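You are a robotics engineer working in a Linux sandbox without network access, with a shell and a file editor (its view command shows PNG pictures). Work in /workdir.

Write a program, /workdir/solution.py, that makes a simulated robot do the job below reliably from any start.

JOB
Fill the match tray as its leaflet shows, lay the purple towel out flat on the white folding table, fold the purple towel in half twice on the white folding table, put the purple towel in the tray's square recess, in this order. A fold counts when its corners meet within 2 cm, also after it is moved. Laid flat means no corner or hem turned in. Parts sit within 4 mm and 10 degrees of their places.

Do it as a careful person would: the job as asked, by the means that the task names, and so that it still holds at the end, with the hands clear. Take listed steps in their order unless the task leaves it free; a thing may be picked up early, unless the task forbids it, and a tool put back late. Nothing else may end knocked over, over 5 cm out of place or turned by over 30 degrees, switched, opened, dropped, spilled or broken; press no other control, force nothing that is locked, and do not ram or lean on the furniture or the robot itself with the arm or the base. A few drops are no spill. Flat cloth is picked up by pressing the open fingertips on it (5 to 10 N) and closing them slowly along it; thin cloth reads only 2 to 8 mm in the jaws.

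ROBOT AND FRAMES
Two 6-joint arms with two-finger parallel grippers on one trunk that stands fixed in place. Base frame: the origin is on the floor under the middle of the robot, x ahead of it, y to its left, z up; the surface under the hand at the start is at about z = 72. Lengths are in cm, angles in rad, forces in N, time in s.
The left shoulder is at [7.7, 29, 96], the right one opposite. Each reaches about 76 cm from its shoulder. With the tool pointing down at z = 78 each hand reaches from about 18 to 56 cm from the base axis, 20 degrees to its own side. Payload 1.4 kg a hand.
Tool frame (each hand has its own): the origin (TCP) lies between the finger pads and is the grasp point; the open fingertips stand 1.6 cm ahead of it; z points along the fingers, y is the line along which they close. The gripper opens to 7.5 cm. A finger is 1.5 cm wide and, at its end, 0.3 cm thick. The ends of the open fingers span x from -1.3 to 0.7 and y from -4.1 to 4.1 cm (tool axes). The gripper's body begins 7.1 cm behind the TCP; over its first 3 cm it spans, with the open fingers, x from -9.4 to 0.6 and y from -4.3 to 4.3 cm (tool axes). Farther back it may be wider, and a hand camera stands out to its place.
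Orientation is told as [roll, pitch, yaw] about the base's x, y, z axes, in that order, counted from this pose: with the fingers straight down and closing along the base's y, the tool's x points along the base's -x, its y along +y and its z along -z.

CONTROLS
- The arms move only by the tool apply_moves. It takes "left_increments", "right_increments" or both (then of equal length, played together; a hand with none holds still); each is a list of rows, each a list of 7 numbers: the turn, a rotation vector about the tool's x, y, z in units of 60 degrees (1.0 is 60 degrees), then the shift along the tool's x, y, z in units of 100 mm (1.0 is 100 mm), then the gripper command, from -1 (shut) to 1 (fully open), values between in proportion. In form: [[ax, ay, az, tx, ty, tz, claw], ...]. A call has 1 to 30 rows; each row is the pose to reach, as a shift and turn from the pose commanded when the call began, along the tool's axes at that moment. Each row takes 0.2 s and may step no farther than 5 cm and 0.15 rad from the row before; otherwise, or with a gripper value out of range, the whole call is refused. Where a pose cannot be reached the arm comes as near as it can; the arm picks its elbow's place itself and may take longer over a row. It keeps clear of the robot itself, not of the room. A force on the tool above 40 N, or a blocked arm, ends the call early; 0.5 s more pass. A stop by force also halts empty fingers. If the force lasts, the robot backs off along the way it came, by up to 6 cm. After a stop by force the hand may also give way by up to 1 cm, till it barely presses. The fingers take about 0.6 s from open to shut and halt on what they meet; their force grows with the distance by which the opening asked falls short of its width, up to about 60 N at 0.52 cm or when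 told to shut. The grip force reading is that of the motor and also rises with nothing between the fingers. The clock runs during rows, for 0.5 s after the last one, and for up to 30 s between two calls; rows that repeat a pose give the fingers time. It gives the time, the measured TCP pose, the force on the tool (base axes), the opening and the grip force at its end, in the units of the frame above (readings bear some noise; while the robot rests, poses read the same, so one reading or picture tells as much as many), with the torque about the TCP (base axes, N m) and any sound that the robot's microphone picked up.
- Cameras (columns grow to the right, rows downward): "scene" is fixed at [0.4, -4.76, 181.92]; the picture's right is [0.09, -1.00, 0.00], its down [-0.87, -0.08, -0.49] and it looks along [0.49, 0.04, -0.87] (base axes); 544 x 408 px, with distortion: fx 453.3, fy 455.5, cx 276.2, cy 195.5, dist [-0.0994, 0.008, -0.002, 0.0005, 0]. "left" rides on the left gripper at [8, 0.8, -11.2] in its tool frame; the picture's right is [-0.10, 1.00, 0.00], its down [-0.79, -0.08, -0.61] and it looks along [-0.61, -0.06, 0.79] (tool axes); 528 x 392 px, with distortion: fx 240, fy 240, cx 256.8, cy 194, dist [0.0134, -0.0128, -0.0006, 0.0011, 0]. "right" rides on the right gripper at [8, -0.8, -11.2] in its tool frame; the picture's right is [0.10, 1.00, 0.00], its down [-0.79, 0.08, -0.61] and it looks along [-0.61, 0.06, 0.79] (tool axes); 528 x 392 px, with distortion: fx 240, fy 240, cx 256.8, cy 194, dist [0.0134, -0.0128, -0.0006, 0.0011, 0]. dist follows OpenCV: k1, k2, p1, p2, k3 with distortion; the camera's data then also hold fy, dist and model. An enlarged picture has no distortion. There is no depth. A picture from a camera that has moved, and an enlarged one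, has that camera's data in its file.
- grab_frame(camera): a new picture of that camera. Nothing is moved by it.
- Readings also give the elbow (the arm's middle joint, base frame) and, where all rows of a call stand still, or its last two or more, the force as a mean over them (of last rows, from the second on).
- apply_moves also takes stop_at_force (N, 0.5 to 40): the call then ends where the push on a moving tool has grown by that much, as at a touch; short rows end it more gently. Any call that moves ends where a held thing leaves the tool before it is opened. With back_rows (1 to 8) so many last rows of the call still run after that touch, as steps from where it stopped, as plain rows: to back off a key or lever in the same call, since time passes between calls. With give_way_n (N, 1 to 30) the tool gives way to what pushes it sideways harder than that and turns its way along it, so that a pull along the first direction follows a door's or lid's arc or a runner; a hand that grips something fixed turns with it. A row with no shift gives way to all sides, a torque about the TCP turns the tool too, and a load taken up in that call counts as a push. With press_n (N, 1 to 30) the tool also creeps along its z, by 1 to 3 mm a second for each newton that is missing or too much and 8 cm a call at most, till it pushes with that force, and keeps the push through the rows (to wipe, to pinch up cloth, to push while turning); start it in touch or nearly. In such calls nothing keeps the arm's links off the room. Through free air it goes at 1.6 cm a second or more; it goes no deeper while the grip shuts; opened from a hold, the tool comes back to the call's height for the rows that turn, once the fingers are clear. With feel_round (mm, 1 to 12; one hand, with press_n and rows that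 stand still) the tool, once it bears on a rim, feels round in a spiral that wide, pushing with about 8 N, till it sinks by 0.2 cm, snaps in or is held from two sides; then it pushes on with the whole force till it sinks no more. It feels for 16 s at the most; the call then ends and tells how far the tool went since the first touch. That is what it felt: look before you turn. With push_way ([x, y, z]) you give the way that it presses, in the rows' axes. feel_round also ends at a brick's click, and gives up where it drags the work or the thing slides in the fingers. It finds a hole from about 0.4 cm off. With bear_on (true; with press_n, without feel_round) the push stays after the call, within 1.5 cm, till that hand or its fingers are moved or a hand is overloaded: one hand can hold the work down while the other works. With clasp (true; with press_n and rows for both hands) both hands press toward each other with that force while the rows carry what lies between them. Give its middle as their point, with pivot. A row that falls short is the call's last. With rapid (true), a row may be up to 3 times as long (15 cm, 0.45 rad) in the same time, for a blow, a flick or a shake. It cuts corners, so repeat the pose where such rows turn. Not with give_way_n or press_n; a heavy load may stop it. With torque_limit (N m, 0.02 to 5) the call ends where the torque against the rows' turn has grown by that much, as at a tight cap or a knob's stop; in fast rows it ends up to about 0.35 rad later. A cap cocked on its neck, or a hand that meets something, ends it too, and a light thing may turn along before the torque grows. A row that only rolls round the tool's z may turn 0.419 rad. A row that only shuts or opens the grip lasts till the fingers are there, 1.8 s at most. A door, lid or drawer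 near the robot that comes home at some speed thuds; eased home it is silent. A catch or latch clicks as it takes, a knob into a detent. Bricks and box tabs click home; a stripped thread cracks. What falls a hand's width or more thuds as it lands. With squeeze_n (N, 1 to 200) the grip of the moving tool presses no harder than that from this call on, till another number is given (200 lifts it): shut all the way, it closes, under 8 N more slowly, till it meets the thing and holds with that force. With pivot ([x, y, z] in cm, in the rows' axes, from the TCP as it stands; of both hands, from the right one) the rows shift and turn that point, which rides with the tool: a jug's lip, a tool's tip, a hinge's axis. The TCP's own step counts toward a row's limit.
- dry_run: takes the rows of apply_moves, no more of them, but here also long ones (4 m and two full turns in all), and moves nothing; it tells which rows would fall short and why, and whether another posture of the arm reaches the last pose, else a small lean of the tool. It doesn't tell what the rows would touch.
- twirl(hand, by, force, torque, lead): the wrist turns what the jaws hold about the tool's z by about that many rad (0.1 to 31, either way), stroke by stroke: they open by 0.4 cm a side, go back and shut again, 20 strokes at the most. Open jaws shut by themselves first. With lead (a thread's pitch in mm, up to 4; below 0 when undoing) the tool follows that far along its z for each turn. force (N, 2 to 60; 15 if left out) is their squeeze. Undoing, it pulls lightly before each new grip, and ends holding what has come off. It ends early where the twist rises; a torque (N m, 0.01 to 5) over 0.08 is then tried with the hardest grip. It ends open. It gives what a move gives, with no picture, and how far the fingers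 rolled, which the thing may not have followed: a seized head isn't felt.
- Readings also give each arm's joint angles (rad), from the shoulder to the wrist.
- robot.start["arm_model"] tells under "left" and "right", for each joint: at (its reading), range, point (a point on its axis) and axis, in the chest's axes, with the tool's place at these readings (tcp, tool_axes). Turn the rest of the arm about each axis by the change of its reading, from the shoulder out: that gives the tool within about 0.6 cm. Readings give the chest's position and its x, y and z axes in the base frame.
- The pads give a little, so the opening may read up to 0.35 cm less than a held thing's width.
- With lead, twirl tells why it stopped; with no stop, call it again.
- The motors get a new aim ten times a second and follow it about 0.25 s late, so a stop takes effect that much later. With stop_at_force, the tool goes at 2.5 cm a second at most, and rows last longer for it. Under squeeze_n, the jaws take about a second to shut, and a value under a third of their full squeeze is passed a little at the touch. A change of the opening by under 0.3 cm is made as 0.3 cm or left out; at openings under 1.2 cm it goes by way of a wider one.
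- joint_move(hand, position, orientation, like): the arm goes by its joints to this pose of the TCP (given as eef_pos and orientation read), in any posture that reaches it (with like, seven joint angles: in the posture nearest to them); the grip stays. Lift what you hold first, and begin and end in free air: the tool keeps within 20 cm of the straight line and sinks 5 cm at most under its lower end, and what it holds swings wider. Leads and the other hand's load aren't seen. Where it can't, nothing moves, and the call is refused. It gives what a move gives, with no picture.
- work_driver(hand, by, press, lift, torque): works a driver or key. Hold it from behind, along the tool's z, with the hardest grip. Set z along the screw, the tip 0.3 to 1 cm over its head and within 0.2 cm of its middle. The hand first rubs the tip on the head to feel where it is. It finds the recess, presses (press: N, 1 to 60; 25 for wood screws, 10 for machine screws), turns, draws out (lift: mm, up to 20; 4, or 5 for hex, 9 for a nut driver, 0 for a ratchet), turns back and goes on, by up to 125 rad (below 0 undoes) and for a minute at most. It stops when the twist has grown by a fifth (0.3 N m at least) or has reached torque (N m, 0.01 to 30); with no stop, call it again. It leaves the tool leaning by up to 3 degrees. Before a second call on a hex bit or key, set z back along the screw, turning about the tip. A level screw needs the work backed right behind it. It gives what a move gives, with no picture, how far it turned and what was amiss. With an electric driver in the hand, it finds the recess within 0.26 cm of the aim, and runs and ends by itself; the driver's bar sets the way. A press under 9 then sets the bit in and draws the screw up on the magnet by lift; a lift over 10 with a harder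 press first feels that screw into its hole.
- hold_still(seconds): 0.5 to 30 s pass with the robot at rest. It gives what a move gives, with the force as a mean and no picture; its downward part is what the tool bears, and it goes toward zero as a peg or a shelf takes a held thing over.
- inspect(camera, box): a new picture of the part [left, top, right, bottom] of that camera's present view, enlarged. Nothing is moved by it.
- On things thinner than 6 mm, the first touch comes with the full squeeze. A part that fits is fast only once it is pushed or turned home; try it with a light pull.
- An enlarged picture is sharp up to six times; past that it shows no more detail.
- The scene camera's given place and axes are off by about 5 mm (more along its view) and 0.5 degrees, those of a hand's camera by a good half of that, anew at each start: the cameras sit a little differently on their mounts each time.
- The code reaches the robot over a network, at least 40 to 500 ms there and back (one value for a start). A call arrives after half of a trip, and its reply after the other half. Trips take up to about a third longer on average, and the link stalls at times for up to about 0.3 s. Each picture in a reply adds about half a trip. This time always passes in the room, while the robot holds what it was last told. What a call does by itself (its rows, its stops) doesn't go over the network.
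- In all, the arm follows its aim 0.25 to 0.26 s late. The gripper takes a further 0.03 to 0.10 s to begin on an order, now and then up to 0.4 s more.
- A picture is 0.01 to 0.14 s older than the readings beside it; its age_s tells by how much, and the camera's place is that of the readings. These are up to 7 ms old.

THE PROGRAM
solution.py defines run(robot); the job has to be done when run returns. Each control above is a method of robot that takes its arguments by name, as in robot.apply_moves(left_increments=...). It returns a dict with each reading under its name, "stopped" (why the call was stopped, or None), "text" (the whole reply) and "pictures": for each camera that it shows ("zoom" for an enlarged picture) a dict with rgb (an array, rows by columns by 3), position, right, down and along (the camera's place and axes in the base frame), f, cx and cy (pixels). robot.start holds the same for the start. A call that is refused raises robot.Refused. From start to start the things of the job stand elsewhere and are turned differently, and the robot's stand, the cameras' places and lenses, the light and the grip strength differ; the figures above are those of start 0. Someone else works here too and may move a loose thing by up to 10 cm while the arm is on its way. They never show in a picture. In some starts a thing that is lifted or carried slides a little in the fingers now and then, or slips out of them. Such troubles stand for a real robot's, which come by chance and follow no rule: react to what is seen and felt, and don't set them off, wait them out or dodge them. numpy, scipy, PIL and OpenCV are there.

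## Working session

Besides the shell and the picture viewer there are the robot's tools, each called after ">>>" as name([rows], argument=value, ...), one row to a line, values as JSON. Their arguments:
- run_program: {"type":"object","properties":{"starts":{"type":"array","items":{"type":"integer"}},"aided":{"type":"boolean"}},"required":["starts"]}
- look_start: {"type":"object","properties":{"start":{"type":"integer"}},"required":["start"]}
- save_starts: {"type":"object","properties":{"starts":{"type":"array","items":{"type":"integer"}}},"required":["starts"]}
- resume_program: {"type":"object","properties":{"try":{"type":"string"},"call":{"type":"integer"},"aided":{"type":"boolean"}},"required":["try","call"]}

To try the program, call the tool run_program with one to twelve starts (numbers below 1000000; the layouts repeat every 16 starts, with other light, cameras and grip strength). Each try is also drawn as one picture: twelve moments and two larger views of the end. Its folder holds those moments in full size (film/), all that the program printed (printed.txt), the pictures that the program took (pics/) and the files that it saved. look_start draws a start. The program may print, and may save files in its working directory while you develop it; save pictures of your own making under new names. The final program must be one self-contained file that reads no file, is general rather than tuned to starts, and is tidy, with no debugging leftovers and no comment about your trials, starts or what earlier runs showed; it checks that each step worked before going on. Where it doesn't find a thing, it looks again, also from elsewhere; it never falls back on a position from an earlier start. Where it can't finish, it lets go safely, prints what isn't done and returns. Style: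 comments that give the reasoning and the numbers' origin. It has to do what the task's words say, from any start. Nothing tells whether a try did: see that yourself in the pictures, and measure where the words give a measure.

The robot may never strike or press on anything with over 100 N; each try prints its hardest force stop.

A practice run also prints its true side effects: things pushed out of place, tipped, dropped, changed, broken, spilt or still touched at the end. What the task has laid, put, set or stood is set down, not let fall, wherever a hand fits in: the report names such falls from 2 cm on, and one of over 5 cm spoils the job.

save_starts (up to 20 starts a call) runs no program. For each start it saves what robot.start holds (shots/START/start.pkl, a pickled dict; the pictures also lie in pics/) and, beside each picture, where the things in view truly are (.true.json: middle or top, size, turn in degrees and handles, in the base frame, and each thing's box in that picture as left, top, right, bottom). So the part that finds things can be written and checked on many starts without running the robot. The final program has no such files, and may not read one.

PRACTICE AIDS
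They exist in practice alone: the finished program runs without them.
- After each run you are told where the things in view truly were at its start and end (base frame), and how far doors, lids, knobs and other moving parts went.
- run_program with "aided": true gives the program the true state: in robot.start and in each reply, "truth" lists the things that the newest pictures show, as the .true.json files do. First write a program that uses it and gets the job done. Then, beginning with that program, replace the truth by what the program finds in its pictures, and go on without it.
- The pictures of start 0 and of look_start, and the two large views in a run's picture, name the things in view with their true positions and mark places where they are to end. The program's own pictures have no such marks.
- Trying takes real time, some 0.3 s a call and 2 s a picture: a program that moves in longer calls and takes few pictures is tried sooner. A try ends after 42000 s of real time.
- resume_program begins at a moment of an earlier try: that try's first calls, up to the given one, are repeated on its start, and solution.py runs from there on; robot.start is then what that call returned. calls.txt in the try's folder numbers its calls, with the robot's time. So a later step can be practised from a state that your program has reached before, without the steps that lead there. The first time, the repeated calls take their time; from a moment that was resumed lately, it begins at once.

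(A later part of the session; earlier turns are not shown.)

>>> run_program(starts=[144,145,146,147,148,149,150,151,152,153,154,155])

```text
start 144: the program ran to its end; ended at 2027 s after 971 calls; force stops 0; side effects: none; picture: runs/045_start144/film.png
truly, at the start (base frame, cm): red match ball middle [26.0, -6.0, 75.8], turned -90.0 degrees; yellow match ball middle [34.0, -6.0, 75.8], turned -90.0 degrees; white match ball middle [45.7, -13.1, 75.1], turned 39.0 degrees; blue match chalk middle [39.4, 4.0, 73.3], turned 36.0 degrees; green match chalk middle [32.9, 8.9, 73.3], turned 24.0 degrees; sand shot timer middle [45.0, 11.8, 74.5], turned -7.0 degrees; capped tip pick middle [35.3, -14.7, 74.1], turned 19.0 degrees; round tip shaper middle [51.2, 8.2, 73.5], turned -161.0 degrees; purple towel middle [57.7, -1.8, 74.1], its own corners [[52.9, -2.4, 72.4], [56.5, -10.9, 72.5], [62.8, -9.4, 72.3], [62.6, 9.3, 72.8]], 36% lying open; white folding table top [54.0, 30.0, 72.0], turned -90.0 degrees; tray's square recess top [33.0, -29.9, 72.4], turned -90.0 degrees; black ball rest middle [34.0, -6.0, 72.6], turned -90.0 degrees; wooden match tray middle [39.5, -29.9, 72.9], turned -90.0 degrees; match tray leaflet middle [78.1, -19.8, 85.3], turned -91.0 degrees
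truly, at the end (base frame, cm): red match ball middle [46.3, -29.9, 75.9], turned -150.0 degrees; yellow match ball middle [46.3, -36.9, 75.9], turned 165.0 degrees; white match ball middle [46.3, -22.9, 75.9], turned 24.0 degrees; blue match chalk middle [53.2, -21.3, 73.7], turned 90.0 degrees; green match chalk middle [53.4, -25.9, 73.7], turned -90.0 degrees; sand shot timer middle [53.2, -30.0, 74.9], turned -5.0 degrees; capped tip pick middle [53.3, -34.0, 74.5], turned -70.0 degrees; round tip shaper middle [53.3, -38.1, 73.9], turned -117.0 degrees; purple towel middle [47.1, 13.8, 72.4], its own corners [[52.9, 0.5, 72.3], [62.5, 23.3, 72.3], [37.8, 28.6, 73.4], [32.1, 3.7, 72.6]], 97% lying open; white folding table top [54.0, 30.0, 72.0], turned -90.0 degrees; tray's square recess top [33.0, -29.9, 72.4], turned -90.0 degrees; green t-shirt middle [36.9, 62.0, 75.5], its own corners (two of the hem, then the upper outer ends) [[28.8, 62.5, 72.2], [36.4, 64.3, 72.1], [38.5, 52.2, 72.1], [30.8, 69.3, 72.3]], the middle of its top edge [46.1, 56.7, 72.2], 17% lying open; wooden match tray middle [39.5, -29.9, 72.9], turned -90.0 degrees
2 corners of the towel lie within 2.3 cm.
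2 corners of the towel lie within 3.3 cm.
Stopped, because the towel would not lie flat. Not done: lay the towel flat, fold it in half, fold it in half again, put it in the recess.

start 145: the program ran to its end; ended at 558 s after 335 calls; force stops 0; side effects: none; picture: runs/045_start145/film.png
truly, at the start (base frame, cm): red match ball middle [29.0, -11.8, 75.8], turned -89.0 degrees; yellow match ball middle [37.0, -11.7, 75.8], turned -89.0 degrees; white match ball middle [42.1, 8.8, 75.1], turned -98.0 degrees; blue match chalk middle [28.1, 1.2, 73.3], turned -21.0 degrees; green match chalk middle [31.2, -20.7, 73.3], turned -73.0 degrees; sand shot timer middle [22.7, -18.2, 74.5], turned 144.0 degrees; capped tip pick middle [49.0, -20.1, 74.1], turned -7.0 degrees; round tip shaper middle [39.4, -1.2, 73.5], turned -28.0 degrees; purple towel middle [57.8, -1.1, 73.9], its own corners [[51.2, -2.5, 72.5], [53.2, -11.8, 72.3], [59.5, -9.4, 73.4], [64.9, 8.4, 72.6]], 35% lying open; white folding table top [54.0, 25.0, 72.0], turned -90.0 degrees; tray's square recess top [33.0, -34.9, 72.4], turned -90.0 degrees; black ball rest middle [37.0, -11.7, 72.6], turned -89.0 degrees; wooden match tray middle [39.5, -34.9, 72.9], turned -90.0 degrees
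truly, at the end (base frame, cm): red match ball middle [46.3, -34.9, 75.9], turned -180.0 degrees; yellow match ball middle [46.3, -41.9, 75.9], turned -179.0 degrees; white match ball middle [46.3, -27.9, 75.9], turned -143.0 degrees; blue match chalk middle [53.2, -26.3, 73.7], turned -90.0 degrees; green match chalk middle [53.2, -30.9, 73.7], turned -90.0 degrees; sand shot timer middle [53.4, -35.2, 74.9], turned 8.0 degrees; capped tip pick middle [53.3, -39.1, 74.5], turned -115.0 degrees; round tip shaper middle [53.3, -43.2, 73.9], turned 3.0 degrees; purple towel middle [32.8, -35.3, 73.8], its own corners [[26.3, -29.9, 74.5], [26.6, -28.6, 73.7], [26.6, -29.6, 73.2], [26.4, -30.5, 72.7]], 27% lying open; white folding table top [54.0, 25.0, 72.0], turned -90.0 degrees; tray's square recess top [33.0, -34.9, 72.4], turned -90.0 degrees; green t-shirt middle [36.9, 57.0, 75.5], its own corners (two of the hem, then the upper outer ends) [[28.8, 57.5, 72.2], [36.4, 59.3, 72.1], [38.5, 47.2, 72.1], [30.8, 64.3, 72.3]], the middle of its top edge [46.1, 51.7, 72.2], 17% lying open; wooden match tray middle [39.5, -34.9, 72.9], turned -90.0 degrees
2 corners of the towel lie within 0.6 cm.
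2 corners of the towel lie within 0.9 cm.
4 corners of the towel lie within 1.3 cm.
4 corners of the towel lie within 1.3 cm.
The job is done.

start 146: the program ran to its end; ended at 111 s after 59 calls; force stops 0; side effects: none; picture: runs/045_start146/film.png
truly, at the start (base frame, cm): red match ball middle [33.2, 10.6, 75.8], turned -45.0 degrees; yellow match ball middle [38.9, 16.3, 75.8], turned -45.0 degrees; white match ball middle [33.3, 37.3, 75.1], turned -119.0 degrees; blue match chalk middle [45.8, 9.8, 73.3], turned -73.0 degrees; green match chalk middle [19.3, 22.5, 73.3], turned 170.0 degrees; sand shot timer middle [30.6, 18.7, 74.5], turned -133.0 degrees; capped tip pick middle [42.7, 6.7, 74.1], turned -29.0 degrees; round tip shaper middle [52.3, 25.2, 73.5], turned 132.0 degrees; purple towel middle [56.6, 34.8, 73.8], its own corners [[52.4, 30.0, 72.3], [61.5, 28.7, 72.4], [64.3, 32.0, 72.5], [50.9, 47.8, 72.4]], 40% lying open; white folding table top [27.6, 55.9, 72.0], turned -45.0 degrees; tray's square recess top [55.1, -1.4, 72.4], turned -45.0 degrees; black ball rest middle [38.9, 16.3, 72.6], turned -45.0 degrees
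truly, at the end (base frame, cm): red match ball middle [64.5, 8.0, 75.9], turned -78.0 degrees; yellow match ball middle [38.9, 16.3, 75.8], turned -45.0 degrees; white match ball middle [59.5, 13.0, 75.9], turned -151.0 degrees; blue match chalk middle [45.8, 9.8, 73.3], turned -73.0 degrees; green match chalk middle [19.3, 22.5, 73.3], turned 170.0 degrees; sand shot timer middle [30.6, 18.7, 74.5], turned -133.0 degrees; capped tip pick middle [42.7, 6.7, 74.1], turned -29.0 degrees; round tip shaper middle [52.3, 25.2, 73.5], turned 132.0 degrees; purple towel middle [56.6, 34.8, 73.8], its own corners [[52.4, 30.0, 72.3], [61.5, 28.7, 72.4], [64.3, 32.0, 72.5], [50.9, 47.8, 72.4]], 40% lying open; white folding table top [27.6, 55.9, 72.0], turned -45.0 degrees; tray's square recess top [55.1, -1.4, 72.4], turned -45.0 degrees; green t-shirt middle [-7.1, 66.4, 75.5], its own corners (two of the hem, then the upper outer ends) [[-13.2, 61.0, 72.2], [-9.1, 67.7, 72.1], [1.0, 60.6, 72.1], [-16.6, 67.3, 72.3]], the middle of its top edge [3.1, 69.2, 72.2], 17% lying open
Stopped, because the yellow ball is not in its place. Not done: fill the tray, lay the towel flat, fold it in half, fold it in half again, put it in the recess.

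start 147: the program ran to its end; ended at 1693 s after 892 calls; force stops 0; side effects: none; picture: runs/045_start147/film.png
truly, at the start (base frame, cm): red match ball middle [21.0, 4.0, 75.8], turned -90.0 degrees; yellow match ball middle [29.0, 4.0, 75.8], turned -90.0 degrees; white match ball middle [26.0, 20.7, 75.1], turned 10.0 degrees; blue match chalk middle [17.5, -4.0, 73.3], turned -117.0 degrees; green match chalk middle [56.3, -2.7, 73.3], turned -47.0 degrees; sand shot timer middle [56.0, 22.7, 74.5], turned -58.0 degrees; capped tip pick middle [22.6, -2.6, 74.1], turned 118.0 degrees; round tip shaper middle [36.6, 11.9, 73.5], turned 70.0 degrees; purple towel middle [54.8, 10.0, 73.9], its own corners [[48.2, 9.1, 72.3], [53.5, 2.0, 72.4], [57.9, 1.8, 72.6], [60.2, 23.8, 72.8]], 39% lying open; white folding table top [49.0, 40.0, 72.0], turned -90.0 degrees; tray's square recess top [28.0, -19.9, 72.4], turned -90.0 degrees; wooden match tray middle [34.5, -19.9, 72.9], turned -90.0 degrees; black ball rest middle [29.0, 4.0, 72.6], turned -90.0 degrees; match tray leaflet middle [74.0, -10.8, 85.3], turned -92.0 degrees
truly, at the end (base frame, cm): red match ball middle [41.3, -19.9, 75.9], turned -11.0 degrees; yellow match ball middle [41.3, -26.9, 75.9], turned 149.0 degrees; white match ball middle [41.3, -12.9, 75.9], turned -35.0 degrees; blue match chalk middle [48.3, -11.5, 73.7], turned -91.0 degrees; green match chalk middle [48.2, -15.7, 73.7], turned 0.0 degrees; sand shot timer middle [48.2, -20.1, 74.9], turned -44.0 degrees; capped tip pick middle [48.2, -24.0, 74.5], turned -32.0 degrees; round tip shaper middle [48.2, -28.2, 73.9], turned -50.0 degrees; purple towel middle [35.5, 32.3, 73.2], its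 own corners [[30.6, 39.1, 72.8], [29.9, 38.9, 72.3], [30.2, 38.4, 74.3], [30.0, 39.3, 73.9]], 27% lying open; white folding table top [49.0, 40.0, 72.0], turned -90.0 degrees; tray's square recess top [28.0, -19.9, 72.4], turned -90.0 degrees; green t-shirt middle [31.9, 72.0, 75.5], its own corners (two of the hem, then the upper outer ends) [[23.8, 72.5, 72.2], [31.4, 74.3, 72.1], [33.5, 62.2, 72.1], [25.8, 79.3, 72.3]], the middle of its top edge [41.1, 66.7, 72.2], 17% lying open
2 corners of the towel lie within 0.4 cm.
2 corners of the towel lie within 0.3 cm.
4 corners of the towel lie within 1.7 cm.
4 corners of the towel lie within 2.0 cm.
2 corners of the towel lie within 0.7 cm.
2 corners of the towel lie within 0.8 cm.
4 corners of the towel lie within 2.2 cm.
2 corners of the towel lie within 0.6 cm.
2 corners of the towel lie within 0.8 cm.
4 corners of the towel lie within 2.8 cm.
2 corners of the towel lie within 1.2 cm.
2 corners of the towel lie within 0.9 cm.
Stopped, because the towel would not stay folded. Not done: put it in the recess.

start 148: the program ran to its end; ended at 1873 s after 811 calls; force stops 0; side effects: none; picture: runs/045_start148/film.png
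truly, at the start (base frame, cm): red match ball middle [26.0, -6.0, 75.8], turned -90.0 degrees; yellow match ball middle [34.0, -6.0, 75.8], turned -90.0 degrees; white match ball middle [44.7, -11.8, 75.1], turned -9.0 degrees; blue match chalk middle [25.7, 9.4, 73.3], turned -170.0 degrees; green match chalk middle [26.9, 4.0, 73.3], turned 47.0 degrees; sand shot timer middle [36.0, 4.0, 74.5], turned 8.0 degrees; capped tip pick middle [25.6, -13.5, 74.1], turned -20.0 degrees; round tip shaper middle [34.4, -12.9, 73.5], turned -36.0 degrees; purple towel middle [58.7, -4.6, 73.8], its own corners [[51.8, -5.5, 72.4], [57.3, -12.7, 72.4], [62.6, -12.3, 72.3], [63.9, 9.1, 72.7]], 41% lying open; white folding table top [54.0, 30.0, 72.0], turned -90.0 degrees; tray's square recess top [33.0, -29.9, 72.4], turned -90.0 degrees; black ball rest middle [34.0, -6.0, 72.6], turned -90.0 degrees; wooden match tray middle [39.5, -29.9, 72.9], turned -90.0 degrees
truly, at the end (base frame, cm): red match ball middle [46.3, -29.9, 75.9], turned -149.0 degrees; yellow match ball middle [46.3, -36.9, 75.9], turned 165.0 degrees; white match ball middle [46.3, -22.9, 75.9], turned -23.0 degrees; blue match chalk middle [53.2, -21.4, 73.7], turned 90.0 degrees; green match chalk middle [53.2, -25.9, 73.7], turned 90.0 degrees; sand shot timer middle [53.4, -30.2, 74.9], turned -81.0 degrees; capped tip pick middle [53.3, -34.0, 74.5], turned -156.0 degrees; round tip shaper middle [53.2, -38.3, 73.9], turned 25.0 degrees; purple towel middle [45.4, 25.7, 73.4], its own corners [[33.3, 19.7, 73.5], [38.4, 17.4, 73.9], [49.2, 19.3, 72.3], [49.0, 19.1, 72.9]], 30% lying open; white folding table top [54.0, 30.0, 72.0], turned -90.0 degrees; tray's square recess top [33.0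, -29.9, 72.4], turned -90.0 degrees; green t-shirt middle [36.9, 62.0, 75.5], its own corners (two of the hem, then the upper outer ends) [[28.8, 62.5, 72.2], [36.4, 64.3, 72.1], [38.5, 52.2, 72.1], [30.8, 69.3, 72.3]], the middle of its top edge [46.1, 56.7, 72.2], 17% lying open; wooden match tray middle [39.5, -29.9, 72.9], turned -90.0 degrees
2 corners of the towel lie within 0.4 cm.
2 corners of the towel lie within 0.5 cm.
4 corners of the towel lie within 2.0 cm.
2 corners of the towel lie within 1.0 cm.
2 corners of the towel lie within 1.1 cm.
4 corners of the towel lie within 2.0 cm.
2 corners of the towel lie within 0.9 cm.
2 corners of the towel lie within 0.7 cm.
Stopped, because the towel would not lie flat. Not done: lay the towel flat, fold it in half, fold it in half again, put it in the recess.

start 149: the program ran to its end; ended at 1962 s after 977 calls; force stops 0; side effects: none; picture: runs/045_start149/film.png
truly, at the start (base frame, cm): red match ball middle [21.0, -11.0, 75.8], turned -90.0 degrees; yellow match ball middle [28.7, -18.0, 75.1], turned 3.0 degrees; white match ball middle [43.7, -10.0, 75.1], turned -14.0 degrees; blue match chalk middle [18.2, 7.3, 73.3], turned -127.0 degrees; green match chalk middle [24.4, -0.5, 73.3], turned 61.0 degrees; sand shot timer middle [35.4, -17.7, 74.5], turned -98.0 degrees; capped tip pick middle [30.8, 1.4, 74.1], turned 61.0 degrees; round tip shaper middle [42.4, -18.8, 73.5], turned -80.0 degrees; purple towel middle [53.7, -7.1, 73.9], its own corners [[48.2, -7.6, 72.4], [53.3, -16.6, 72.5], [58.4, -14.7, 72.3], [57.6, 4.3, 72.8]], 36% lying open; white folding table top [49.0, 25.0, 72.0], turned -90.0 degrees; tray's square recess top [28.0, -34.9, 72.4],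 turned -90.0 degrees; black ball rest middle [29.0, -11.0, 72.6], turned -90.0 degrees; wooden match tray middle [34.5, -34.9, 72.9], turned -90.0 degrees
truly, at the end (base frame, cm): red match ball middle [41.3, -34.9, 75.9], turned 180.0 degrees; yellow match ball middle [41.3, -41.9, 75.9], turned -102.0 degrees; white match ball middle [41.3, -27.9, 75.9], turned -37.0 degrees; blue match chalk middle [48.4, -26.4, 73.7], turned -90.0 degrees; green match chalk middle [48.4, -30.9, 73.7], turned -90.0 degrees; sand shot timer middle [48.2, -35.2, 74.9], turned -173.0 degrees; capped tip pick middle [48.2, -39.1, 74.5], turned -45.0 degrees; round tip shaper middle [48.2, -43.3, 73.9], turned -155.0 degrees; purple towel middle [40.6, 9.2, 72.4], its own corners [[27.8, -3.8, 72.3], [53.1, -2.9, 73.0], [53.4, 22.0, 72.7], [27.6, 21.9, 72.3]], 100% lying open; white folding table top [49.0, 25.0, 72.0], turned -90.0 degrees; green t-shirt middle [31.9, 57.0, 75.5], its own corners (two of the hem, then the upper outer ends) [[23.8, 57.5, 72.2], [31.4, 59.3, 72.1], [33.5, 47.2, 72.1], [25.8, 64.3, 72.3]], the middle of its top edge [41.1, 51.7, 72.2], 17% lying open; wooden match tray middle [34.5, -34.9, 72.9], turned -90.0 degrees; folded green t-shirt middle [32.3, 86.5, 75.1], turned -89.0 degrees; folded green t-shirt middle [33.2, 85.8, 73.0], turned -91.0 degrees
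2 corners of the towel lie within 0.8 cm.
2 corners of the towel lie within 1.3 cm.
4 corners of the towel lie within 1.7 cm.
4 corners of the towel lie within 2.2 cm.
Stopped, because the towel would not lie flat. Not done: lay the towel flat, fold it in half, fold it in half again, put it in the recess.

start 150: the program ran to its end; ended at 1296 s after 742 calls; force stops 0; side effects: none; picture: runs/045_start150/film.png
truly, at the start (base frame, cm): red match ball middle [27.9, 10.9, 75.1], turned -159.0 degrees; yellow match ball middle [34.0, -6.0, 75.8], turned -90.0 degrees; white match ball middle [42.0, -6.0, 75.8], turned -90.0 degrees; blue match chalk middle [25.2, -12.6, 73.3], turned 175.0 degrees; green match chalk middle [47.4, -14.2, 73.3], turned 49.0 degrees; sand shot timer middle [37.2, 1.3, 74.5], turned -72.0 degrees; capped tip pick middle [42.0, -13.1, 74.1], turned -145.0 degrees; round tip shaper middle [35.7, 10.6, 73.5], turned -54.0 degrees; purple towel middle [59.9, -3.0, 73.9], its own corners [[53.3, -4.0, 72.3], [58.6, -11.1, 72.3], [62.7, -11.3, 72.7], [65.3, 10.8, 72.8]], 39% lying open; white folding table top [54.0, 30.0, 72.0], turned -90.0 degrees; tray's square recess top [33.0, -29.9, 72.4], turned -90.0 degrees; black ball rest middle [34.0, -6.0, 72.6], turned -90.0 degrees; wooden match tray middle [39.5, -29.9, 72.9], turned -90.0 degrees; match tray leaflet middle [79.3, -15.1, 85.3], turned -88.0 degrees
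truly, at the end (base frame, cm): red match ball middle [46.3, -29.9, 75.9], turned 93.0 degrees; yellow match ball middle [46.3, -36.9, 75.9], turned 165.0 degrees; white match ball middle [46.3, -22.9, 75.9], turned -105.0 degrees; blue match chalk middle [53.2, -21.3, 73.7], turned 90.0 degrees; green match chalk middle [53.2, -25.9, 73.7], turned 90.0 degrees; sand shot timer middle [53.3, -30.1, 74.9], turned -162.0 degrees; capped tip pick middle [53.2, -34.1, 74.5], turned 126.0 degrees; round tip shaper middle [53.2, -38.1, 73.9], turned -174.0 degrees; purple towel middle [39.8, 13.8, 72.7], its own corners [[35.6, 27.0, 72.9], [34.0, 27.1, 72.3], [32.3, 1.7, 72.3], [32.8, 1.9, 73.7]], 52% lying open; white folding table top [54.0, 30.0, 72.0], turned -90.0 degrees; tray's square recess top [33.0, -29.9, 72.4], turned -90.0 degrees; green t-shirt middle [36.9, 62.0, 75.5], its own corners (two of the hem, then the upper outer ends) [[28.8, 62.5, 72.2], [36.4, 64.3, 72.1], [38.5, 52.2, 72.1], [30.8, 69.3, 72.3]], the middle of its top edge [46.1, 56.7, 72.2], 17% lying open; wooden match tray middle [39.5, -29.9, 72.9], turned -90.0 degrees
2 corners of the towel lie within 1.5 cm.
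2 corners of the towel lie within 1.4 cm.
4 corners of the towel lie within 1.2 cm.
4 corners of the towel lie within 2.5 cm.
2 corners of the towel lie within 1.1 cm.
2 corners of the towel lie within 0.3 cm.
4 corners of the towel lie within 3.4 cm.
2 corners of the towel lie within 0.8 cm.
2 corners of the towel lie within 1.8 cm.
4 corners of the towel lie within 3.4 cm.
2 corners of the towel lie within 1.5 cm.
2 corners of the towel lie within 0.6 cm.
4 corners of the towel lie within 1.1 cm.
4 corners of the towel lie within 2.2 cm.
2 corners of the towel lie within 1.8 cm.
2 corners of the towel lie within 0.4 cm.
4 corners of the towel lie within 3.4 cm.
2 corners of the towel lie within 1.7 cm.
2 corners of the towel lie within 2.1 cm.
2 corners of the towel lie within 2.1 cm.
2 corners of the towel lie within 1.7 cm.
2 corners of the towel lie within 1.0 cm.
4 corners of the towel lie within 2.0 cm.
Stopped, because the towel would not stay folded. Not done: fold it in half again, put it in the recess.

start 151: the program ran to its end; ended at 1008 s after 543 calls; force stops 0; side effects: none; picture: runs/045_start151/film.png
truly, at the start (base frame, cm): red match ball middle [19.5, -10.2, 75.8], turned -101.0 degrees; yellow match ball middle [27.3, -11.8, 75.8], turned -101.0 degrees; white match ball middle [19.6, 4.1, 75.1], turned 173.0 degrees; blue match chalk middle [41.7, 7.5, 73.3], turned -148.0 degrees; green match chalk middle [33.3, 8.0, 73.3], turned -46.0 degrees; sand shot timer middle [34.0, -0.4, 74.5], turned -110.0 degrees; capped tip pick middle [32.7, -19.8, 74.1], turned -4.0 degrees; round tip shaper middle [43.6, -13.3, 73.5], turned 27.0 degrees; purple towel middle [54.4, -3.6, 73.7], its own corners [[48.4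, -4.5, 72.3], [53.3, -12.3, 72.4], [59.7, -11.2, 72.4], [58.3, 10.3, 72.8]], 43% lying open; white folding table top [49.0, 25.0, 72.0], turned -90.0 degrees; black ball rest middle [27.3, -11.8, 72.6], turned -101.0 degrees; wooden match tray middle [34.5, -34.9, 72.9], turned -90.0 degrees; match tray leaflet middle [75.0, -20.9, 85.3], turned -89.0 degrees
truly, at the end (base frame, cm): red match ball middle [41.3, -34.9, 75.9], turned -145.0 degrees; yellow match ball middle [41.3, -41.9, 75.9], turned 153.0 degrees; white match ball middle [41.3, -27.9, 75.9], turned 172.0 degrees; blue match chalk middle [48.4, -26.3, 73.7], turned -90.0 degrees; green match chalk middle [48.3, -30.9, 73.7], turned 179.0 degrees; sand shot timer middle [48.2, -35.1, 74.9], turned 159.0 degrees; capped tip pick middle [48.2, -39.1, 74.5], turned -80.0 degrees; round tip shaper middle [48.2, -43.1, 73.9], turned -65.0 degrees; purple towel middle [28.6, -34.0, 73.8], its own corners [[21.6, -29.7, 74.5], [21.7, -28.2, 73.5], [22.7, -28.2, 73.2], [21.5, -29.4, 72.9]], 26% lying open; white folding table top [49.0, 25.0, 72.0], turned -90.0 degrees; tray's square recess top [28.0, -34.9, 72.4], turned -90.0 degrees; green t-shirt middle [31.9, 57.0, 75.5], its own corners (two of the hem, then the upper outer ends) [[23.8, 57.5, 72.2], [31.4, 59.3, 72.1], [33.5, 47.2, 72.1], [25.8, 64.3, 72.3]], the middle of its top edge [41.1, 51.7, 72.2], 17% lying open; wooden match tray middle [34.5, -34.9, 72.9], turned -90.0 degrees; folded green t-shirt middle [32.3, 86.5, 75.1], turned -89.0 degrees; folded green t-shirt middle [33.2, 85.8, 73.0], turned -91.0 degrees
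2 corners of the towel lie within 0.9 cm.
2 corners of the towel lie within 1.3 cm.
4 corners of the towel lie within 2.5 cm.
2 corners of the towel lie within 1.5 cm.
2 corners of the towel lie within 0.4 cm.
4 corners of the towel lie within 1.3 cm.
4 corners of the towel lie within 1.5 cm.
The job is done.

start 152: the program ran to its end; ended at 1887 s after 915 calls; force stops 0; side effects: none; picture: runs/045_start152/film.png
truly, at the start (base frame, cm): red match ball middle [21.0, -11.0, 75.8], turned -90.0 degrees; yellow match ball middle [35.6, -18.1, 75.1], turned 35.0 degrees; white match ball middle [46.0, 11.0, 75.1], turned 67.0 degrees; blue match chalk middle [52.7, -17.9, 73.3], turned -174.0 degrees; green match chalk middle [25.4, 9.2, 73.3], turned 116.0 degrees; sand shot timer middle [45.8, -19.7, 74.5], turned -12.0 degrees; capped tip pick middle [25.2, -18.6, 74.1], turned -94.0 degrees; round tip shaper middle [36.6, 6.8, 73.5], turned -158.0 degrees; purple towel middle [52.7, -6.8, 74.1], its own corners [[47.9, -7.4, 72.4], [51.5, -15.9, 72.5], [57.8, -14.4, 72.3], [57.6, 4.3, 72.8]], 36% lying open; white folding table top [49.0, 25.0, 72.0], turned -90.0 degrees; tray's square recess top [28.0, -34.9, 72.4], turned -90.0 degrees; black ball rest middle [29.0, -11.0, 72.6], turned -90.0 degrees; wooden match tray middle [34.5, -34.9, 72.9], turned -90.0 degrees; match tray leaflet middle [73.5, -17.5, 85.3], turned -92.0 degrees
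truly, at the end (base frame, cm): red match ball middle [41.3, -34.9, 75.9], turned 172.0 degrees; yellow match ball middle [41.3, -41.9, 75.9], turned -38.0 degrees; white match ball middle [41.3, -27.9, 75.9], turned 23.0 degrees; blue match chalk middle [48.3, -26.3, 73.7], turned -180.0 degrees; green match chalk middle [48.3, -30.8, 73.7], turned 89.0 degrees; sand shot timer middle [48.2, -35.2, 74.9], turned -89.0 degrees; capped tip pick middle [48.2, -38.9, 74.5], turned 146.0 degrees; round tip shaper middle [48.2, -43.3, 73.9], turned 112.0 degrees; purple towel middle [43.7, 14.0, 72.3], its own corners [[29.8, 25.3, 72.3], [55.2, 27.8, 73.1], [57.0, 3.0, 72.3], [32.5, -0.3, 72.3]], 99% lying open; white folding table top [49.0, 25.0, 72.0], turned -90.0 degrees; tray's square recess top [28.0, -34.9, 72.4], turned -90.0 degrees; green t-shirt middle [31.9, 57.0, 75.5], its own corners (two of the hem, then the upper outer ends) [[23.8, 57.5, 72.2], [31.4, 59.3, 72.1], [33.5, 47.2, 72.1], [25.8, 64.3, 72.3]], the middle of its top edge [41.1, 51.7, 72.2], 17% lying open; wooden match tray middle [34.5, -34.9, 72.9], turned -90.0 degrees; folded green t-shirt middle [32.3, 86.5, 75.1], turned -89.0 degrees; folded green t-shirt middle [33.2, 85.8, 73.0], turned -91.0 degrees
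2 corners of the towel lie within 0.8 cm.
2 corners of the towel lie within 0.9 cm.
4 corners of the towel lie within 1.8 cm.
4 corners of the towel lie within 2.0 cm.
2 corners of the towel lie within 2.8 cm.
2 corners of the towel lie within 0.8 cm.
2 corners of the towel lie within 2.4 cm.
2 corners of the towel lie within 1.7 cm.
2 corners of the towel lie within 2.4 cm.
Stopped, because the towel would not stay folded. Not done: fold it in half, fold it in half again, put it in the recess.

start 153: the program ran to its end; ended at 1346 s after 738 calls; force stops 0; side effects: none; picture: runs/045_start153/film.png
truly, at the start (base frame, cm): red match ball middle [24.0, -3.4, 75.8], turned -90.0 degrees; yellow match ball middle [32.0, -3.4, 75.8], turned -90.0 degrees; white match ball middle [40.0, -3.3, 75.8], turned -90.0 degrees; blue match chalk middle [26.5, -10.1, 73.3], turned -87.0 degrees; green match chalk middle [36.9, -14.8, 73.3], turned 81.0 degrees; sand shot timer middle [49.4, 9.6, 74.5], turned 91.0 degrees; capped tip pick middle [33.2, 3.6, 74.1], turned -157.0 degrees; round tip shaper middle [59.8, -11.4, 73.5], turned -91.0 degrees; purple towel middle [57.7, -1.8, 74.1], its own corners [[52.9, -2.4, 72.4], [56.5, -10.9, 72.5], [62.8, -9.4, 72.3], [62.6, 9.3, 72.8]], 36% lying open; white folding table top [54.0, 30.0, 72.0], turned -90.0 degrees; tray's square recess top [33.0, -29.9, 72.4], turned -90.0 degrees; black ball rest middle [32.0, -3.4, 72.6], turned -90.0 degrees; wooden match tray middle [39.5, -29.9, 72.9], turned -90.0 degrees
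truly, at the end (base frame, cm): red match ball middle [46.3, -29.9, 75.9], turned -149.0 degrees; yellow match ball middle [46.3, -36.9, 75.9], turned 165.0 degrees; white match ball middle [46.3, -22.9, 75.9], turned -120.0 degrees; blue match chalk middle [53.2, -21.3, 73.7], turned -180.0 degrees; green match chalk middle [53.2, -25.9, 73.7], turned 180.0 degrees; sand shot timer middle [53.2, -30.1, 74.9], turned 1.0 degrees; capped tip pick middle [53.3, -34.0, 74.5], turned -116.0 degrees; round tip shaper middle [53.2, -38.1, 73.9], turned -31.0 degrees; purple towel middle [32.2, -29.5, 73.7], its own corners [[25.1, -24.6, 74.3], [25.8, -23.1, 73.7], [26.4, -24.3, 73.3], [25.1, -24.6, 72.7]], 27% lying open; white folding table top [54.0, 30.0, 72.0], turned -90.0 degrees; tray's square recess top [33.0, -29.9, 72.4], turned -90.0 degrees; green t-shirt middle [36.9, 62.0, 75.5], its own corners (two of the hem, then the upper outer ends) [[28.8, 62.5, 72.2], [36.4, 64.3, 72.1], [38.5, 52.2, 72.1], [30.8, 69.3, 72.3]], the middle of its top edge [46.1, 56.7, 72.2], 17% lying open; wooden match tray middle [39.5, -29.9, 72.9], turned -90.0 degrees
2 corners of the towel lie within 1.9 cm.
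2 corners of the towel lie within 2.3 cm.
2 corners of the towel lie within 2.2 cm.
2 corners of the towel lie within 1.4 cm.
2 corners of the towel lie within 1.0 cm.
4 corners of the towel lie within 2.3 cm.
2 corners of the towel lie within 1.4 cm.
2 corners of the towel lie within 0.7 cm.
4 corners of the towel lie within 2.4 cm.
2 corners of the towel lie within 1.4 cm.
2 corners of the towel lie within 1.0 cm.
4 corners of the towel lie within 2.4 cm.
2 corners of the towel lie within 1.4 cm.
2 corners of the towel lie within 1.2 cm.
4 corners of the towel lie within 2.5 cm.
2 corners of the towel lie within 1.4 cm.
2 corners of the towel lie within 1.0 cm.
4 corners of the towel lie within 2.2 cm.
2 corners of the towel lie within 1.4 cm.
2 corners of the towel lie within 0.7 cm.
4 corners of the towel lie within 1.8 cm.
4 corners of the towel lie within 1.6 cm.
The job is done.

start 154: the program ran to its end; ended at 1776 s after 923 calls; force stops 0; side effects: none; picture: runs/045_start154/film.png
truly, at the start (base frame, cm): red match ball middle [24.1, -6.3, 75.8], turned -92.0 degrees; yellow match ball middle [41.2, 13.2, 75.1], turned -19.0 degrees; white match ball middle [37.2, 3.1, 75.1], turned -73.0 degrees; blue match chalk middle [23.8, -16.4, 73.3], turned -79.0 degrees; green match chalk middle [33.2, -16.3, 73.3], turned -79.0 degrees; sand shot timer middle [49.9, -14.5, 74.5], turned -73.0 degrees; capped tip pick middle [28.6, -14.6, 74.1], turned 87.0 degrees; round tip shaper middle [48.2, -7.0, 73.5], turned -84.0 degrees; purple towel middle [58.7, 3.3, 73.8], its own corners [[52.2, 2.7, 72.4], [57.7, -4.5, 72.4], [62.7, -4.2, 72.3], [64.5, 16.2, 72.7]], 39% lying open; white folding table top [54.0, 30.0, 72.0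], turned -90.0 degrees; tray's square recess top [33.0, -29.9, 72.4], turned -90.0 degrees; black ball rest middle [32.1, -6.6, 72.6], turned -92.0 degrees; wooden match tray middle [39.5, -29.9, 72.9], turned -90.0 degrees
truly, at the end (base frame, cm): red match ball middle [46.3, -29.9, 75.9], turned 132.0 degrees; yellow match ball middle [46.3, -36.9, 75.9], turned -124.0 degrees; white match ball middle [46.3, -22.9, 75.9], turned -104.0 degrees; round tip shaper middle [53.3, -38.3, 73.9], turned 170.0 degrees; purple towel middle [44.3, 13.3, 72.3], its own corners [[53.3, -2.1, 72.3], [29.5, 4.4, 73.8], [35.3, 29.0, 72.3], [59.9, 21.7, 72.3]], 99% lying open; white folding table top [54.0, 30.0, 72.0], turned -90.0 degrees; tray's square recess top [33.0, -29.9, 72.4], turned -90.0 degrees; green t-shirt middle [36.9, 62.0, 75.5], its own corners (two of the hem, then the upper outer ends) [[28.8, 62.5, 72.2], [36.4, 64.3, 72.1], [38.5, 52.2, 72.1], [30.8, 69.3, 72.3]], the middle of its top edge [46.1, 56.7, 72.2], 17% lying open; wooden match tray middle [39.5, -29.9, 72.9], turned -90.0 degrees
2 corners of the towel lie within 1.7 cm.
2 corners of the towel lie within 1.3 cm.
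4 corners of the towel lie within 2.0 cm.
2 corners of the towel lie within 1.7 cm.
2 corners of the towel lie within 1.1 cm.
4 corners of the towel lie within 2.8 cm.
2 corners of the towel lie within 2.0 cm.
2 corners of the towel lie within 2.1 cm.
2 corners of the towel lie within 0.7 cm.
2 corners of the towel lie within 1.2 cm.
4 corners of the towel lie within 2.5 cm.
Stopped, because the towel would not lie flat. Not done: lay the towel flat, fold it in half, fold it in half again, put it in the recess.

start 155: the program ran to its end; ended at 715 s after 380 calls; force stops 0; side effects: none; picture: runs/045_start155/film.png
truly, at the start (base frame, cm): red match ball middle [20.1, 3.1, 75.8], turned -91.0 degrees; yellow match ball middle [28.1, 3.0, 75.8], turned -91.0 degrees; white match ball middle [36.1, 2.8, 75.8], turned -91.0 degrees; blue match chalk middle [41.7, 13.4, 73.3], turned -37.0 degrees; green match chalk middle [21.9, -3.7, 73.3], turned -94.0 degrees; sand shot timer middle [31.4, -3.3, 74.5], turned -92.0 degrees; capped tip pick middle [50.8, -6.1, 74.1], turned -13.0 degrees; round tip shaper middle [43.6, 0.2, 73.5], turned -72.0 degrees; purple towel middle [54.0, 11.7, 73.9], its own corners [[48.3, 11.2, 72.4], [53.5, 3.4, 72.4], [59.7, 4.6, 72.3], [58.1, 24.6, 72.8]], 41% lying open; white folding table top [49.0, 40.0, 72.0], turned -90.0 degrees; tray's square recess top [28.0, -19.9, 72.4], turned -90.0 degrees; wooden match tray middle [34.5, -19.9, 72.9], turned -90.0 degrees; black ball rest middle [28.1, 3.0, 72.6], turned -91.0 degrees; match tray leaflet middle [74.9, -7.4, 85.3], turned -92.0 degrees
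truly, at the end (base frame, cm): red match ball middle [41.3, -19.9, 75.9], turned 13.0 degrees; yellow match ball middle [41.3, -26.9, 75.9], turned -121.0 degrees; white match ball middle [41.3, -12.9, 75.9], turned -106.0 degrees; blue match chalk middle [48.2, -11.3, 73.7], turned 0.0 degrees; green match chalk middle [48.3, -15.9, 73.7], turned 0.0 degrees; sand shot timer middle [48.2, -20.0, 74.9], turned -75.0 degrees; capped tip pick middle [48.3, -24.0, 74.5], turned 46.0 degrees; round tip shaper middle [48.3, -28.3, 73.9], turned -163.0 degrees; purple towel middle [28.9, -20.3, 73.7], its own corners [[22.0, -15.2, 74.4], [22.4, -13.7, 73.3], [22.7, -14.9, 73.1], [22.5, -15.4, 72.7]], 27% lying open; white folding table top [49.0, 40.0, 72.0], turned -90.0 degrees; tray's square recess top [28.0, -19.9, 72.4], turned -90.0 degrees; green t-shirt middle [31.9, 72.0, 75.5], its own corners (two of the hem, then the upper outer ends) [[23.8, 72.5, 72.2], [31.4, 74.3, 72.1], [33.5, 62.2, 72.1], [25.8, 79.3, 72.3]], the middle of its top edge [41.1, 66.7, 72.2], 17% lying open
2 corners of the towel lie within 1.4 cm.
2 corners of the towel lie within 0.6 cm.
4 corners of the towel lie within 1.3 cm.
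4 corners of the towel lie within 1.7 cm.
The job is done.
```

```bash
cd /workdir; ls runs/045_start144 runs/045_start144/pics | head -30; ls runs/045_start144/pics | wc -l; sed -n 1,12p runs/045_start144/calls.txt | cut -c1-250; sed -n 400,430p runs/045_start144/calls.txt | cut -c1-200; cat runs/045_start144/pics/$(ls runs/045_start144/pics | grep json | sed -n 40p); df -h /workdir | tail -1
```

```text
runs/045_start144:
calls.txt
film
film.png
pics
printed.txt
solution.py

runs/045_start144/pics:
000_left.json
000_left.png
000_right.json
000_right.png
000_scene.json
000_scene.png
001_scene.json
001_scene.png
004_scene.json
004_scene.png
005_zoom.json
005_zoom.png
010_zoom.json
010_zoom.png
014_zoom.json
014_zoom.png
016_zoom.json
016_zoom.png
019_zoom.json
019_zoom.png
025_zoom.json
402
1 0.2 s grab_frame
2 5.3 s apply_moves
3 5.4 s grab_frame
4 6.3 s inspect
5 9.7 s apply_moves
6 10.5 s joint_move
7 13.3 s apply_moves
8 13.4 s inspect
9 18.2 s apply_moves
10 19.6 s apply_moves
11 19.7 s inspect
12 21.9 s apply_moves
400 749.6 s apply_moves
401 751.0 s apply_moves
402 756.8 s apply_moves
403 758.8 s apply_moves
404 760.3 s apply_moves
405 764.7 s apply_moves
406 767.6 s apply_moves
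407 770.4 s apply_moves
408 770.5 s grab_frame
409 770.7 s inspect
410 773.6 s apply_moves
411 777.0 s apply_moves
412 778.4 s apply_moves
413 778.5 s inspect
414 782.2 s apply_moves
415 783.6 s apply_moves
416 787.3 s apply_moves
417 789.7 s apply_moves
418 789.8 s inspect
419 793.9 s apply_moves
420 796.4 s apply_moves
421 800.4 s apply_moves
422 804.0 s apply_moves
423 804.2 s inspect
424 804.4 s inspect
425 805.7 s apply_moves
426 806.7 s apply_moves
427 807.9 s apply_moves
428 809.4 s apply_moves
429 811.8 s apply_moves
430 813.4 s apply_moves
{"position": [23.44, 5.03, 89.92], "right": [-0.4656, 0.8815, 0.0783], "down": [0.6216, 0.2629, 0.7379], "along": [0.6299, 0.3923, -0.6704], "f": 1074.7, "cx": 276.5, "cy": 475.4, "age_s": 0.027}/dev/vda        252G  9.1G   73G  12% /
```

```bash
cd /workdir && for s in 144 145 146 147 148 149 150 151 152 153 154 155; do d=runs/045_start$s; echo $s $(stat -c %y $d/solution.py | cut -c12-19) $(stat -c %y $d/pics/001_scene.png | cut -c12-19) $(stat -c %y $d/pics/$(ls $d/pics | tail -1) | cut -c12-19) $(stat -c %y $d/film.png | cut -c12-19) $(tail -1 $d/calls.txt); done; cat src/20_rig.py | sed -n '/^class Rig/,$p'
```

```text
144 03:30:26 00:00:00 00:00:00 00:00:00 971 2027.3 s apply_moves
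145 03:30:33 00:00:00 00:00:00 00:00:00 335 557.7 s apply_moves
146 03:29:41 00:00:00 00:00:00 00:00:00 59 110.5 s apply_moves
147 03:29:40 00:00:00 00:00:00 00:00:00 892 1692.9 s apply_moves
148 03:29:41 00:00:00 00:00:00 00:00:00 811 1872.5 s apply_moves
149 03:29:40 00:00:00 00:00:00 00:00:00 977 1962.3 s apply_moves
150 03:29:39 00:00:00 00:00:00 00:00:00 742 1296.5 s apply_moves
151 03:30:29 00:00:00 00:00:00 00:00:00 543 1007.9 s apply_moves
152 03:30:30 00:00:00 00:00:00 00:00:00 915 1886.7 s apply_moves
153 03:30:30 00:00:00 00:00:00 00:00:00 738 1345.8 s apply_moves
154 03:30:32 00:00:00 00:00:00 00:00:00 923 1775.8 s apply_moves
155 03:29:38 00:00:00 00:00:00 00:00:00 380 715.2 s apply_moves
class Rig:
    """The robot: two arms and three cameras."""

    def __init__(self, robot):
        self.robot = robot
        self.arms = {side: Arm(side, robot.start) for side in SIDES}
        picture = robot.start['pictures']['scene']
        self.white = table_white(picture['rgb'])
        self.scene = View(picture, self.white)

    def take(self, reply):
        for arm in self.arms.values():
            arm.take(reply)
        return reply

    def move(self, paths, touching=False, **options):
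        """Plays the rows of one or both arms, {arm: rows}. Returns why it stopped early, or None."""
        count = max(len(rows) for rows in paths.values())
        tracks = {arm: [(*arm.command, arm.opening)] + arm.commands(rows + rows[-1:] * (count - len(rows)))
                  for arm, rows in paths.items()}
        i = 1
        while i < len(next(iter(tracks.values()))):
            # The lead can make a row longer than the 5 cm and 0.15 rad allowed; such rows are halved.
            if any(norm(t[i][0] - t[i - 1][0]) > 4.9 or norm(rotvec(t[i][1].T @ t[i - 1][1])) > 0.135
                   for t in tracks.values()):
                for track in tracks.values():
                    track.insert(i, halfway(track[i - 1], track[i]))
            else:
                i += 1
        before = {arm: arm.read for arm in paths}
        done = 1
        while done < i:
            # A call ends after 30 rows, or at 1.4 rad from its start, where turn vectors begin to overstate a step.
            end = done + 1
            while end < min(i, done + 30) and all(norm(rotvec(t[done - 1][1].T @ t[end][1])) < 1.4
                                                  for t in tracks.values()):
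                end += 1
            stopped = self.play({arm: track[done:end] for arm, track in tracks.items()}, touching, options)
            if stopped:
                return stopped
            done = end
        if not touching:
            for arm in paths:
                arm.learn(before[arm])
        return None

    def play(self, tracks, touching, options):
        for arm, track in tracks.items():
            p0, R0 = arm.command
            options = {**options, arm.side + '_increments': [
                [*map(float, rotvec(R0.T @ R) / (60 * DEG)), *map(float, (p - p0) @ R0 / 10),
                 float(np.clip(2 * opening / OPEN - 1, -1, 1))] for p, R, opening in track]}
        stopped = self.take(self.robot.apply_moves(**options))['stopped']
        for arm, track in tracks.items():
            arm.command, arm.opening = track[-1][:2], track[-1][2]
            if not touching and abs(solve(arm.side, *arm.command)[0] - arm.read).max() > 0.08:
                stopped = stopped or 'fell short'
        for arm in tracks:
            if stopped:
                # The robot has changed the commanded pose by itself; it lies near the reading.
                arm.command, arm.command_known = forward(arm.side, arm.read + arm.band.mean(0)), False
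        return stopped

    def renew(self, arm):
        """Makes the commanded pose known exactly, by commanding the present one outright. For free air only."""
        if not arm.command_known:
            p, R = forward(arm.side, arm.read)
            angles = Rotation.from_matrix(R @ DOWN).as_euler('xyz')
            try:
                self.take(self.robot.joint_move(hand=arm.side, position=p.tolist(), orientation=angles.tolist()))
            except self.robot.Refused:
                return
            arm.command, arm.command_known = (p, R), True

    def settle(self, arm, p, R, within=0.15, tries=2):
        """Trims the last millimetres that friction has left."""
        for _ in range(tries):
            now = arm.pose
            if norm(now[0] - p) < within and norm(rotvec(now[1].T @ R)) < 0.02:
                break
            self.move({arm: arm.path((p, R), step=0.6, rows=2)})

    def look(self, arm=None, around=None, margin=0.0):
        """A new picture of a hand's camera, or of the scene camera; enlarged around some points if they are given."""
        name = arm.side if arm else 'scene'
        whole = arm.camera(*arm.pose[:2]) if arm else self.scene
        box = None
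        if around is not None:
            pixels = np.clip(whole.project(np.reshape(around, (-1, 3))), 0, whole.size)
            grow = margin * whole.scale(np.reshape(around, (-1, 3)).mean(0))
            # Enlarging adds detail up to six times; the box gets the picture's own shape and stays inside it.
            half = max(((np.ptp(pixels, axis=0) / 2 + grow) / whole.size).max(), 0.5 / 6) * whole.size
            if half[0] < 0.42 * whole.size[0]:
                middle = np.clip((pixels.min(0) + pixels.max(0)) / 2, half, whole.size - half)
                box = [int(round(value)) for value in (*(middle - half), *(middle + half))]
        if box:
            picture = self.robot.inspect(camera=name, box=box)['pictures']['zoom']
        else:
            picture = self.robot.grab_frame(camera=name)['pictures'][name]
        view = View(picture, arm.white if arm else self.white)
        if arm:
            # An arm may still be settling when its move has ended, so the picture's own reading counts.
            R = view.R @ arm.given_eye[1].T
            arm.read = solve(arm.side, view.c - R @ arm.given_eye[0], R)[0]
            whole = arm.camera(*arm.pose[:2], view)
        view.c, view.R = whole.c, whole.R
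        view.hidden = arm.finger_mask(view) if arm else self.arms_mask(view)
        return view

    def arms_mask(self, view, postures=None):
        """Where the arms cover a scene picture, drawn as rows of balls that hold links, motors and hand cameras."""
        mask = np.zeros(view.rgb.shape[:2], np.uint8)
        for arm, read in (postures or {arm: arm.read for arm in self.arms.values()}).items():
            points, R = arm.skeleton(read)
            tcp = points[-1]
            links = [(points[0] - 10 * UP, points[0], 4.5), (points[0], points[1], 5.0), (points[1], points[2], 6.0),
                     (points[2], points[3], 6.0), (points[3], tcp + R @ [-4.4, 0, -8], 4.0),
                     (tcp + R @ [-4.4, 0, -5], tcp + R @ [-4.4, 0, -8], 7.0), (tcp + R @ [0, 4, 1], tcp + R @ [0, -4, 1], 1.5),
                     (tcp + R @ [-4.4, 0, -12.5], tcp + R @ [8.8, 0, -12.1], 2.0)]
            for a, b, radius in links:
                beads = np.linspace(a, b, 2 + int(2 * norm(b - a) / radius))
                for bead, pixel in zip(beads, np.clip(view.project(beads), -9000, 9000).astype(int).tolist()):
                    if unit(bead - view.c) @ view.R[:, 2] > 0.4:
                        cv2.circle(mask, pixel, int(min(radius * view.scale(bead), 2000)) + 1, 1, -1)
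        return mask

    def park(self, *arms, clear=None):
        """Swings arms out to their own sides; given points, to where they hide the least of the ground between them."""
        paths = {}
        for arm in arms:
            yaws = np.array([70, 40, 5, 120] if clear is not None else [70]) * DEG * (1 if arm.side == 'left' else -1)
            poses = [(at(SHOULDER[arm.side] + 26 * toward(yaw), 97.0), attitude(yaw, 10 * DEG)) for yaw in yaws]
            if clear is not None:
                ground = np.zeros(self.scene.rgb.shape[:2], np.uint8)
                cv2.fillConvexPoly(ground, cv2.convexHull(self.scene.project(clear).astype(np.int32)), 1)
                poses.sort(key=lambda pose: round(
                    20 * (ground & self.arms_mask(self.scene, {arm: arm.joints(*pose)[0]})).sum()
                    / max(ground.sum(), 1)))
            if norm(poses[0][0] - arm.pose[0]) > 2:
                paths[arm] = self.over(arm, *poses[0])
        if paths:
            self.move(in_turns(paths)[1])

    def over(self, arm, p, R, opening=None, height=85.0):
        """Rows that rise to a height above everything on the table, swing across and come straight down to a pose."""
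        def aloft(place, axes):
            stops = [place + max(0.0, height - place[2]) * way_up(axes)]
            if stops[0][0] < 32 and stops[0][2] < 92:
                stops.append(np.array([32, *stops[0][1:]]))     # the hand turns only where it can't meet the shelf
            return stops

        start, p = arm.pose, np.asarray(p, float)
        if norm((p - start[0])[:2]) < 3 and norm(rotvec(R.T @ start[1])) < 0.2:
            return arm.path((p, R, start[2] if opening is None else opening))
        rows = arm.path(*[(stop, start[1]) for stop in aloft(*start[:2]) if norm(stop - start[0]) > 1])
        *down, top = [p] + [stop for stop in aloft(p, R) if norm(stop - p) > 0.5]
        rows += arm.swing(top, R, opening, rows[-1] if rows else None)
        for stop in reversed(down):
            rows += glide(rows[-1], (stop, R, rows[-1][2]), 2.5, 2)
        return rows

    def go(self, arm, p, R, opening=None, height=85.0):
        """Takes one arm to a pose by way of free air, after parking the other one."""
        self.park(*(other for other in self.arms.values() if other is not arm))
        self.renew(arm)
        return self.move({arm: self.over(arm, p, R, opening, height)})

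    def grip(self, openings, rows=1, **options):
        """Moves only the fingers, {arm: opening}."""
        return self.play({arm: [(*arm.command, opening)] * rows for arm, opening in openings.items()}, True, options)


def way_up(R):
    """The step for each cm of rise: straight up, but out from under the shelf if the fingers lean toward the robot."""
    return np.array([max(0.0, R[0, 2] / R[2, 2]), 0.0, 1.0])


def halfway(a, b):
    return (a[0] + b[0]) / 2, a[1] @ rot(rotvec(a[1].T @ b[1]) / 2), b[2]
```

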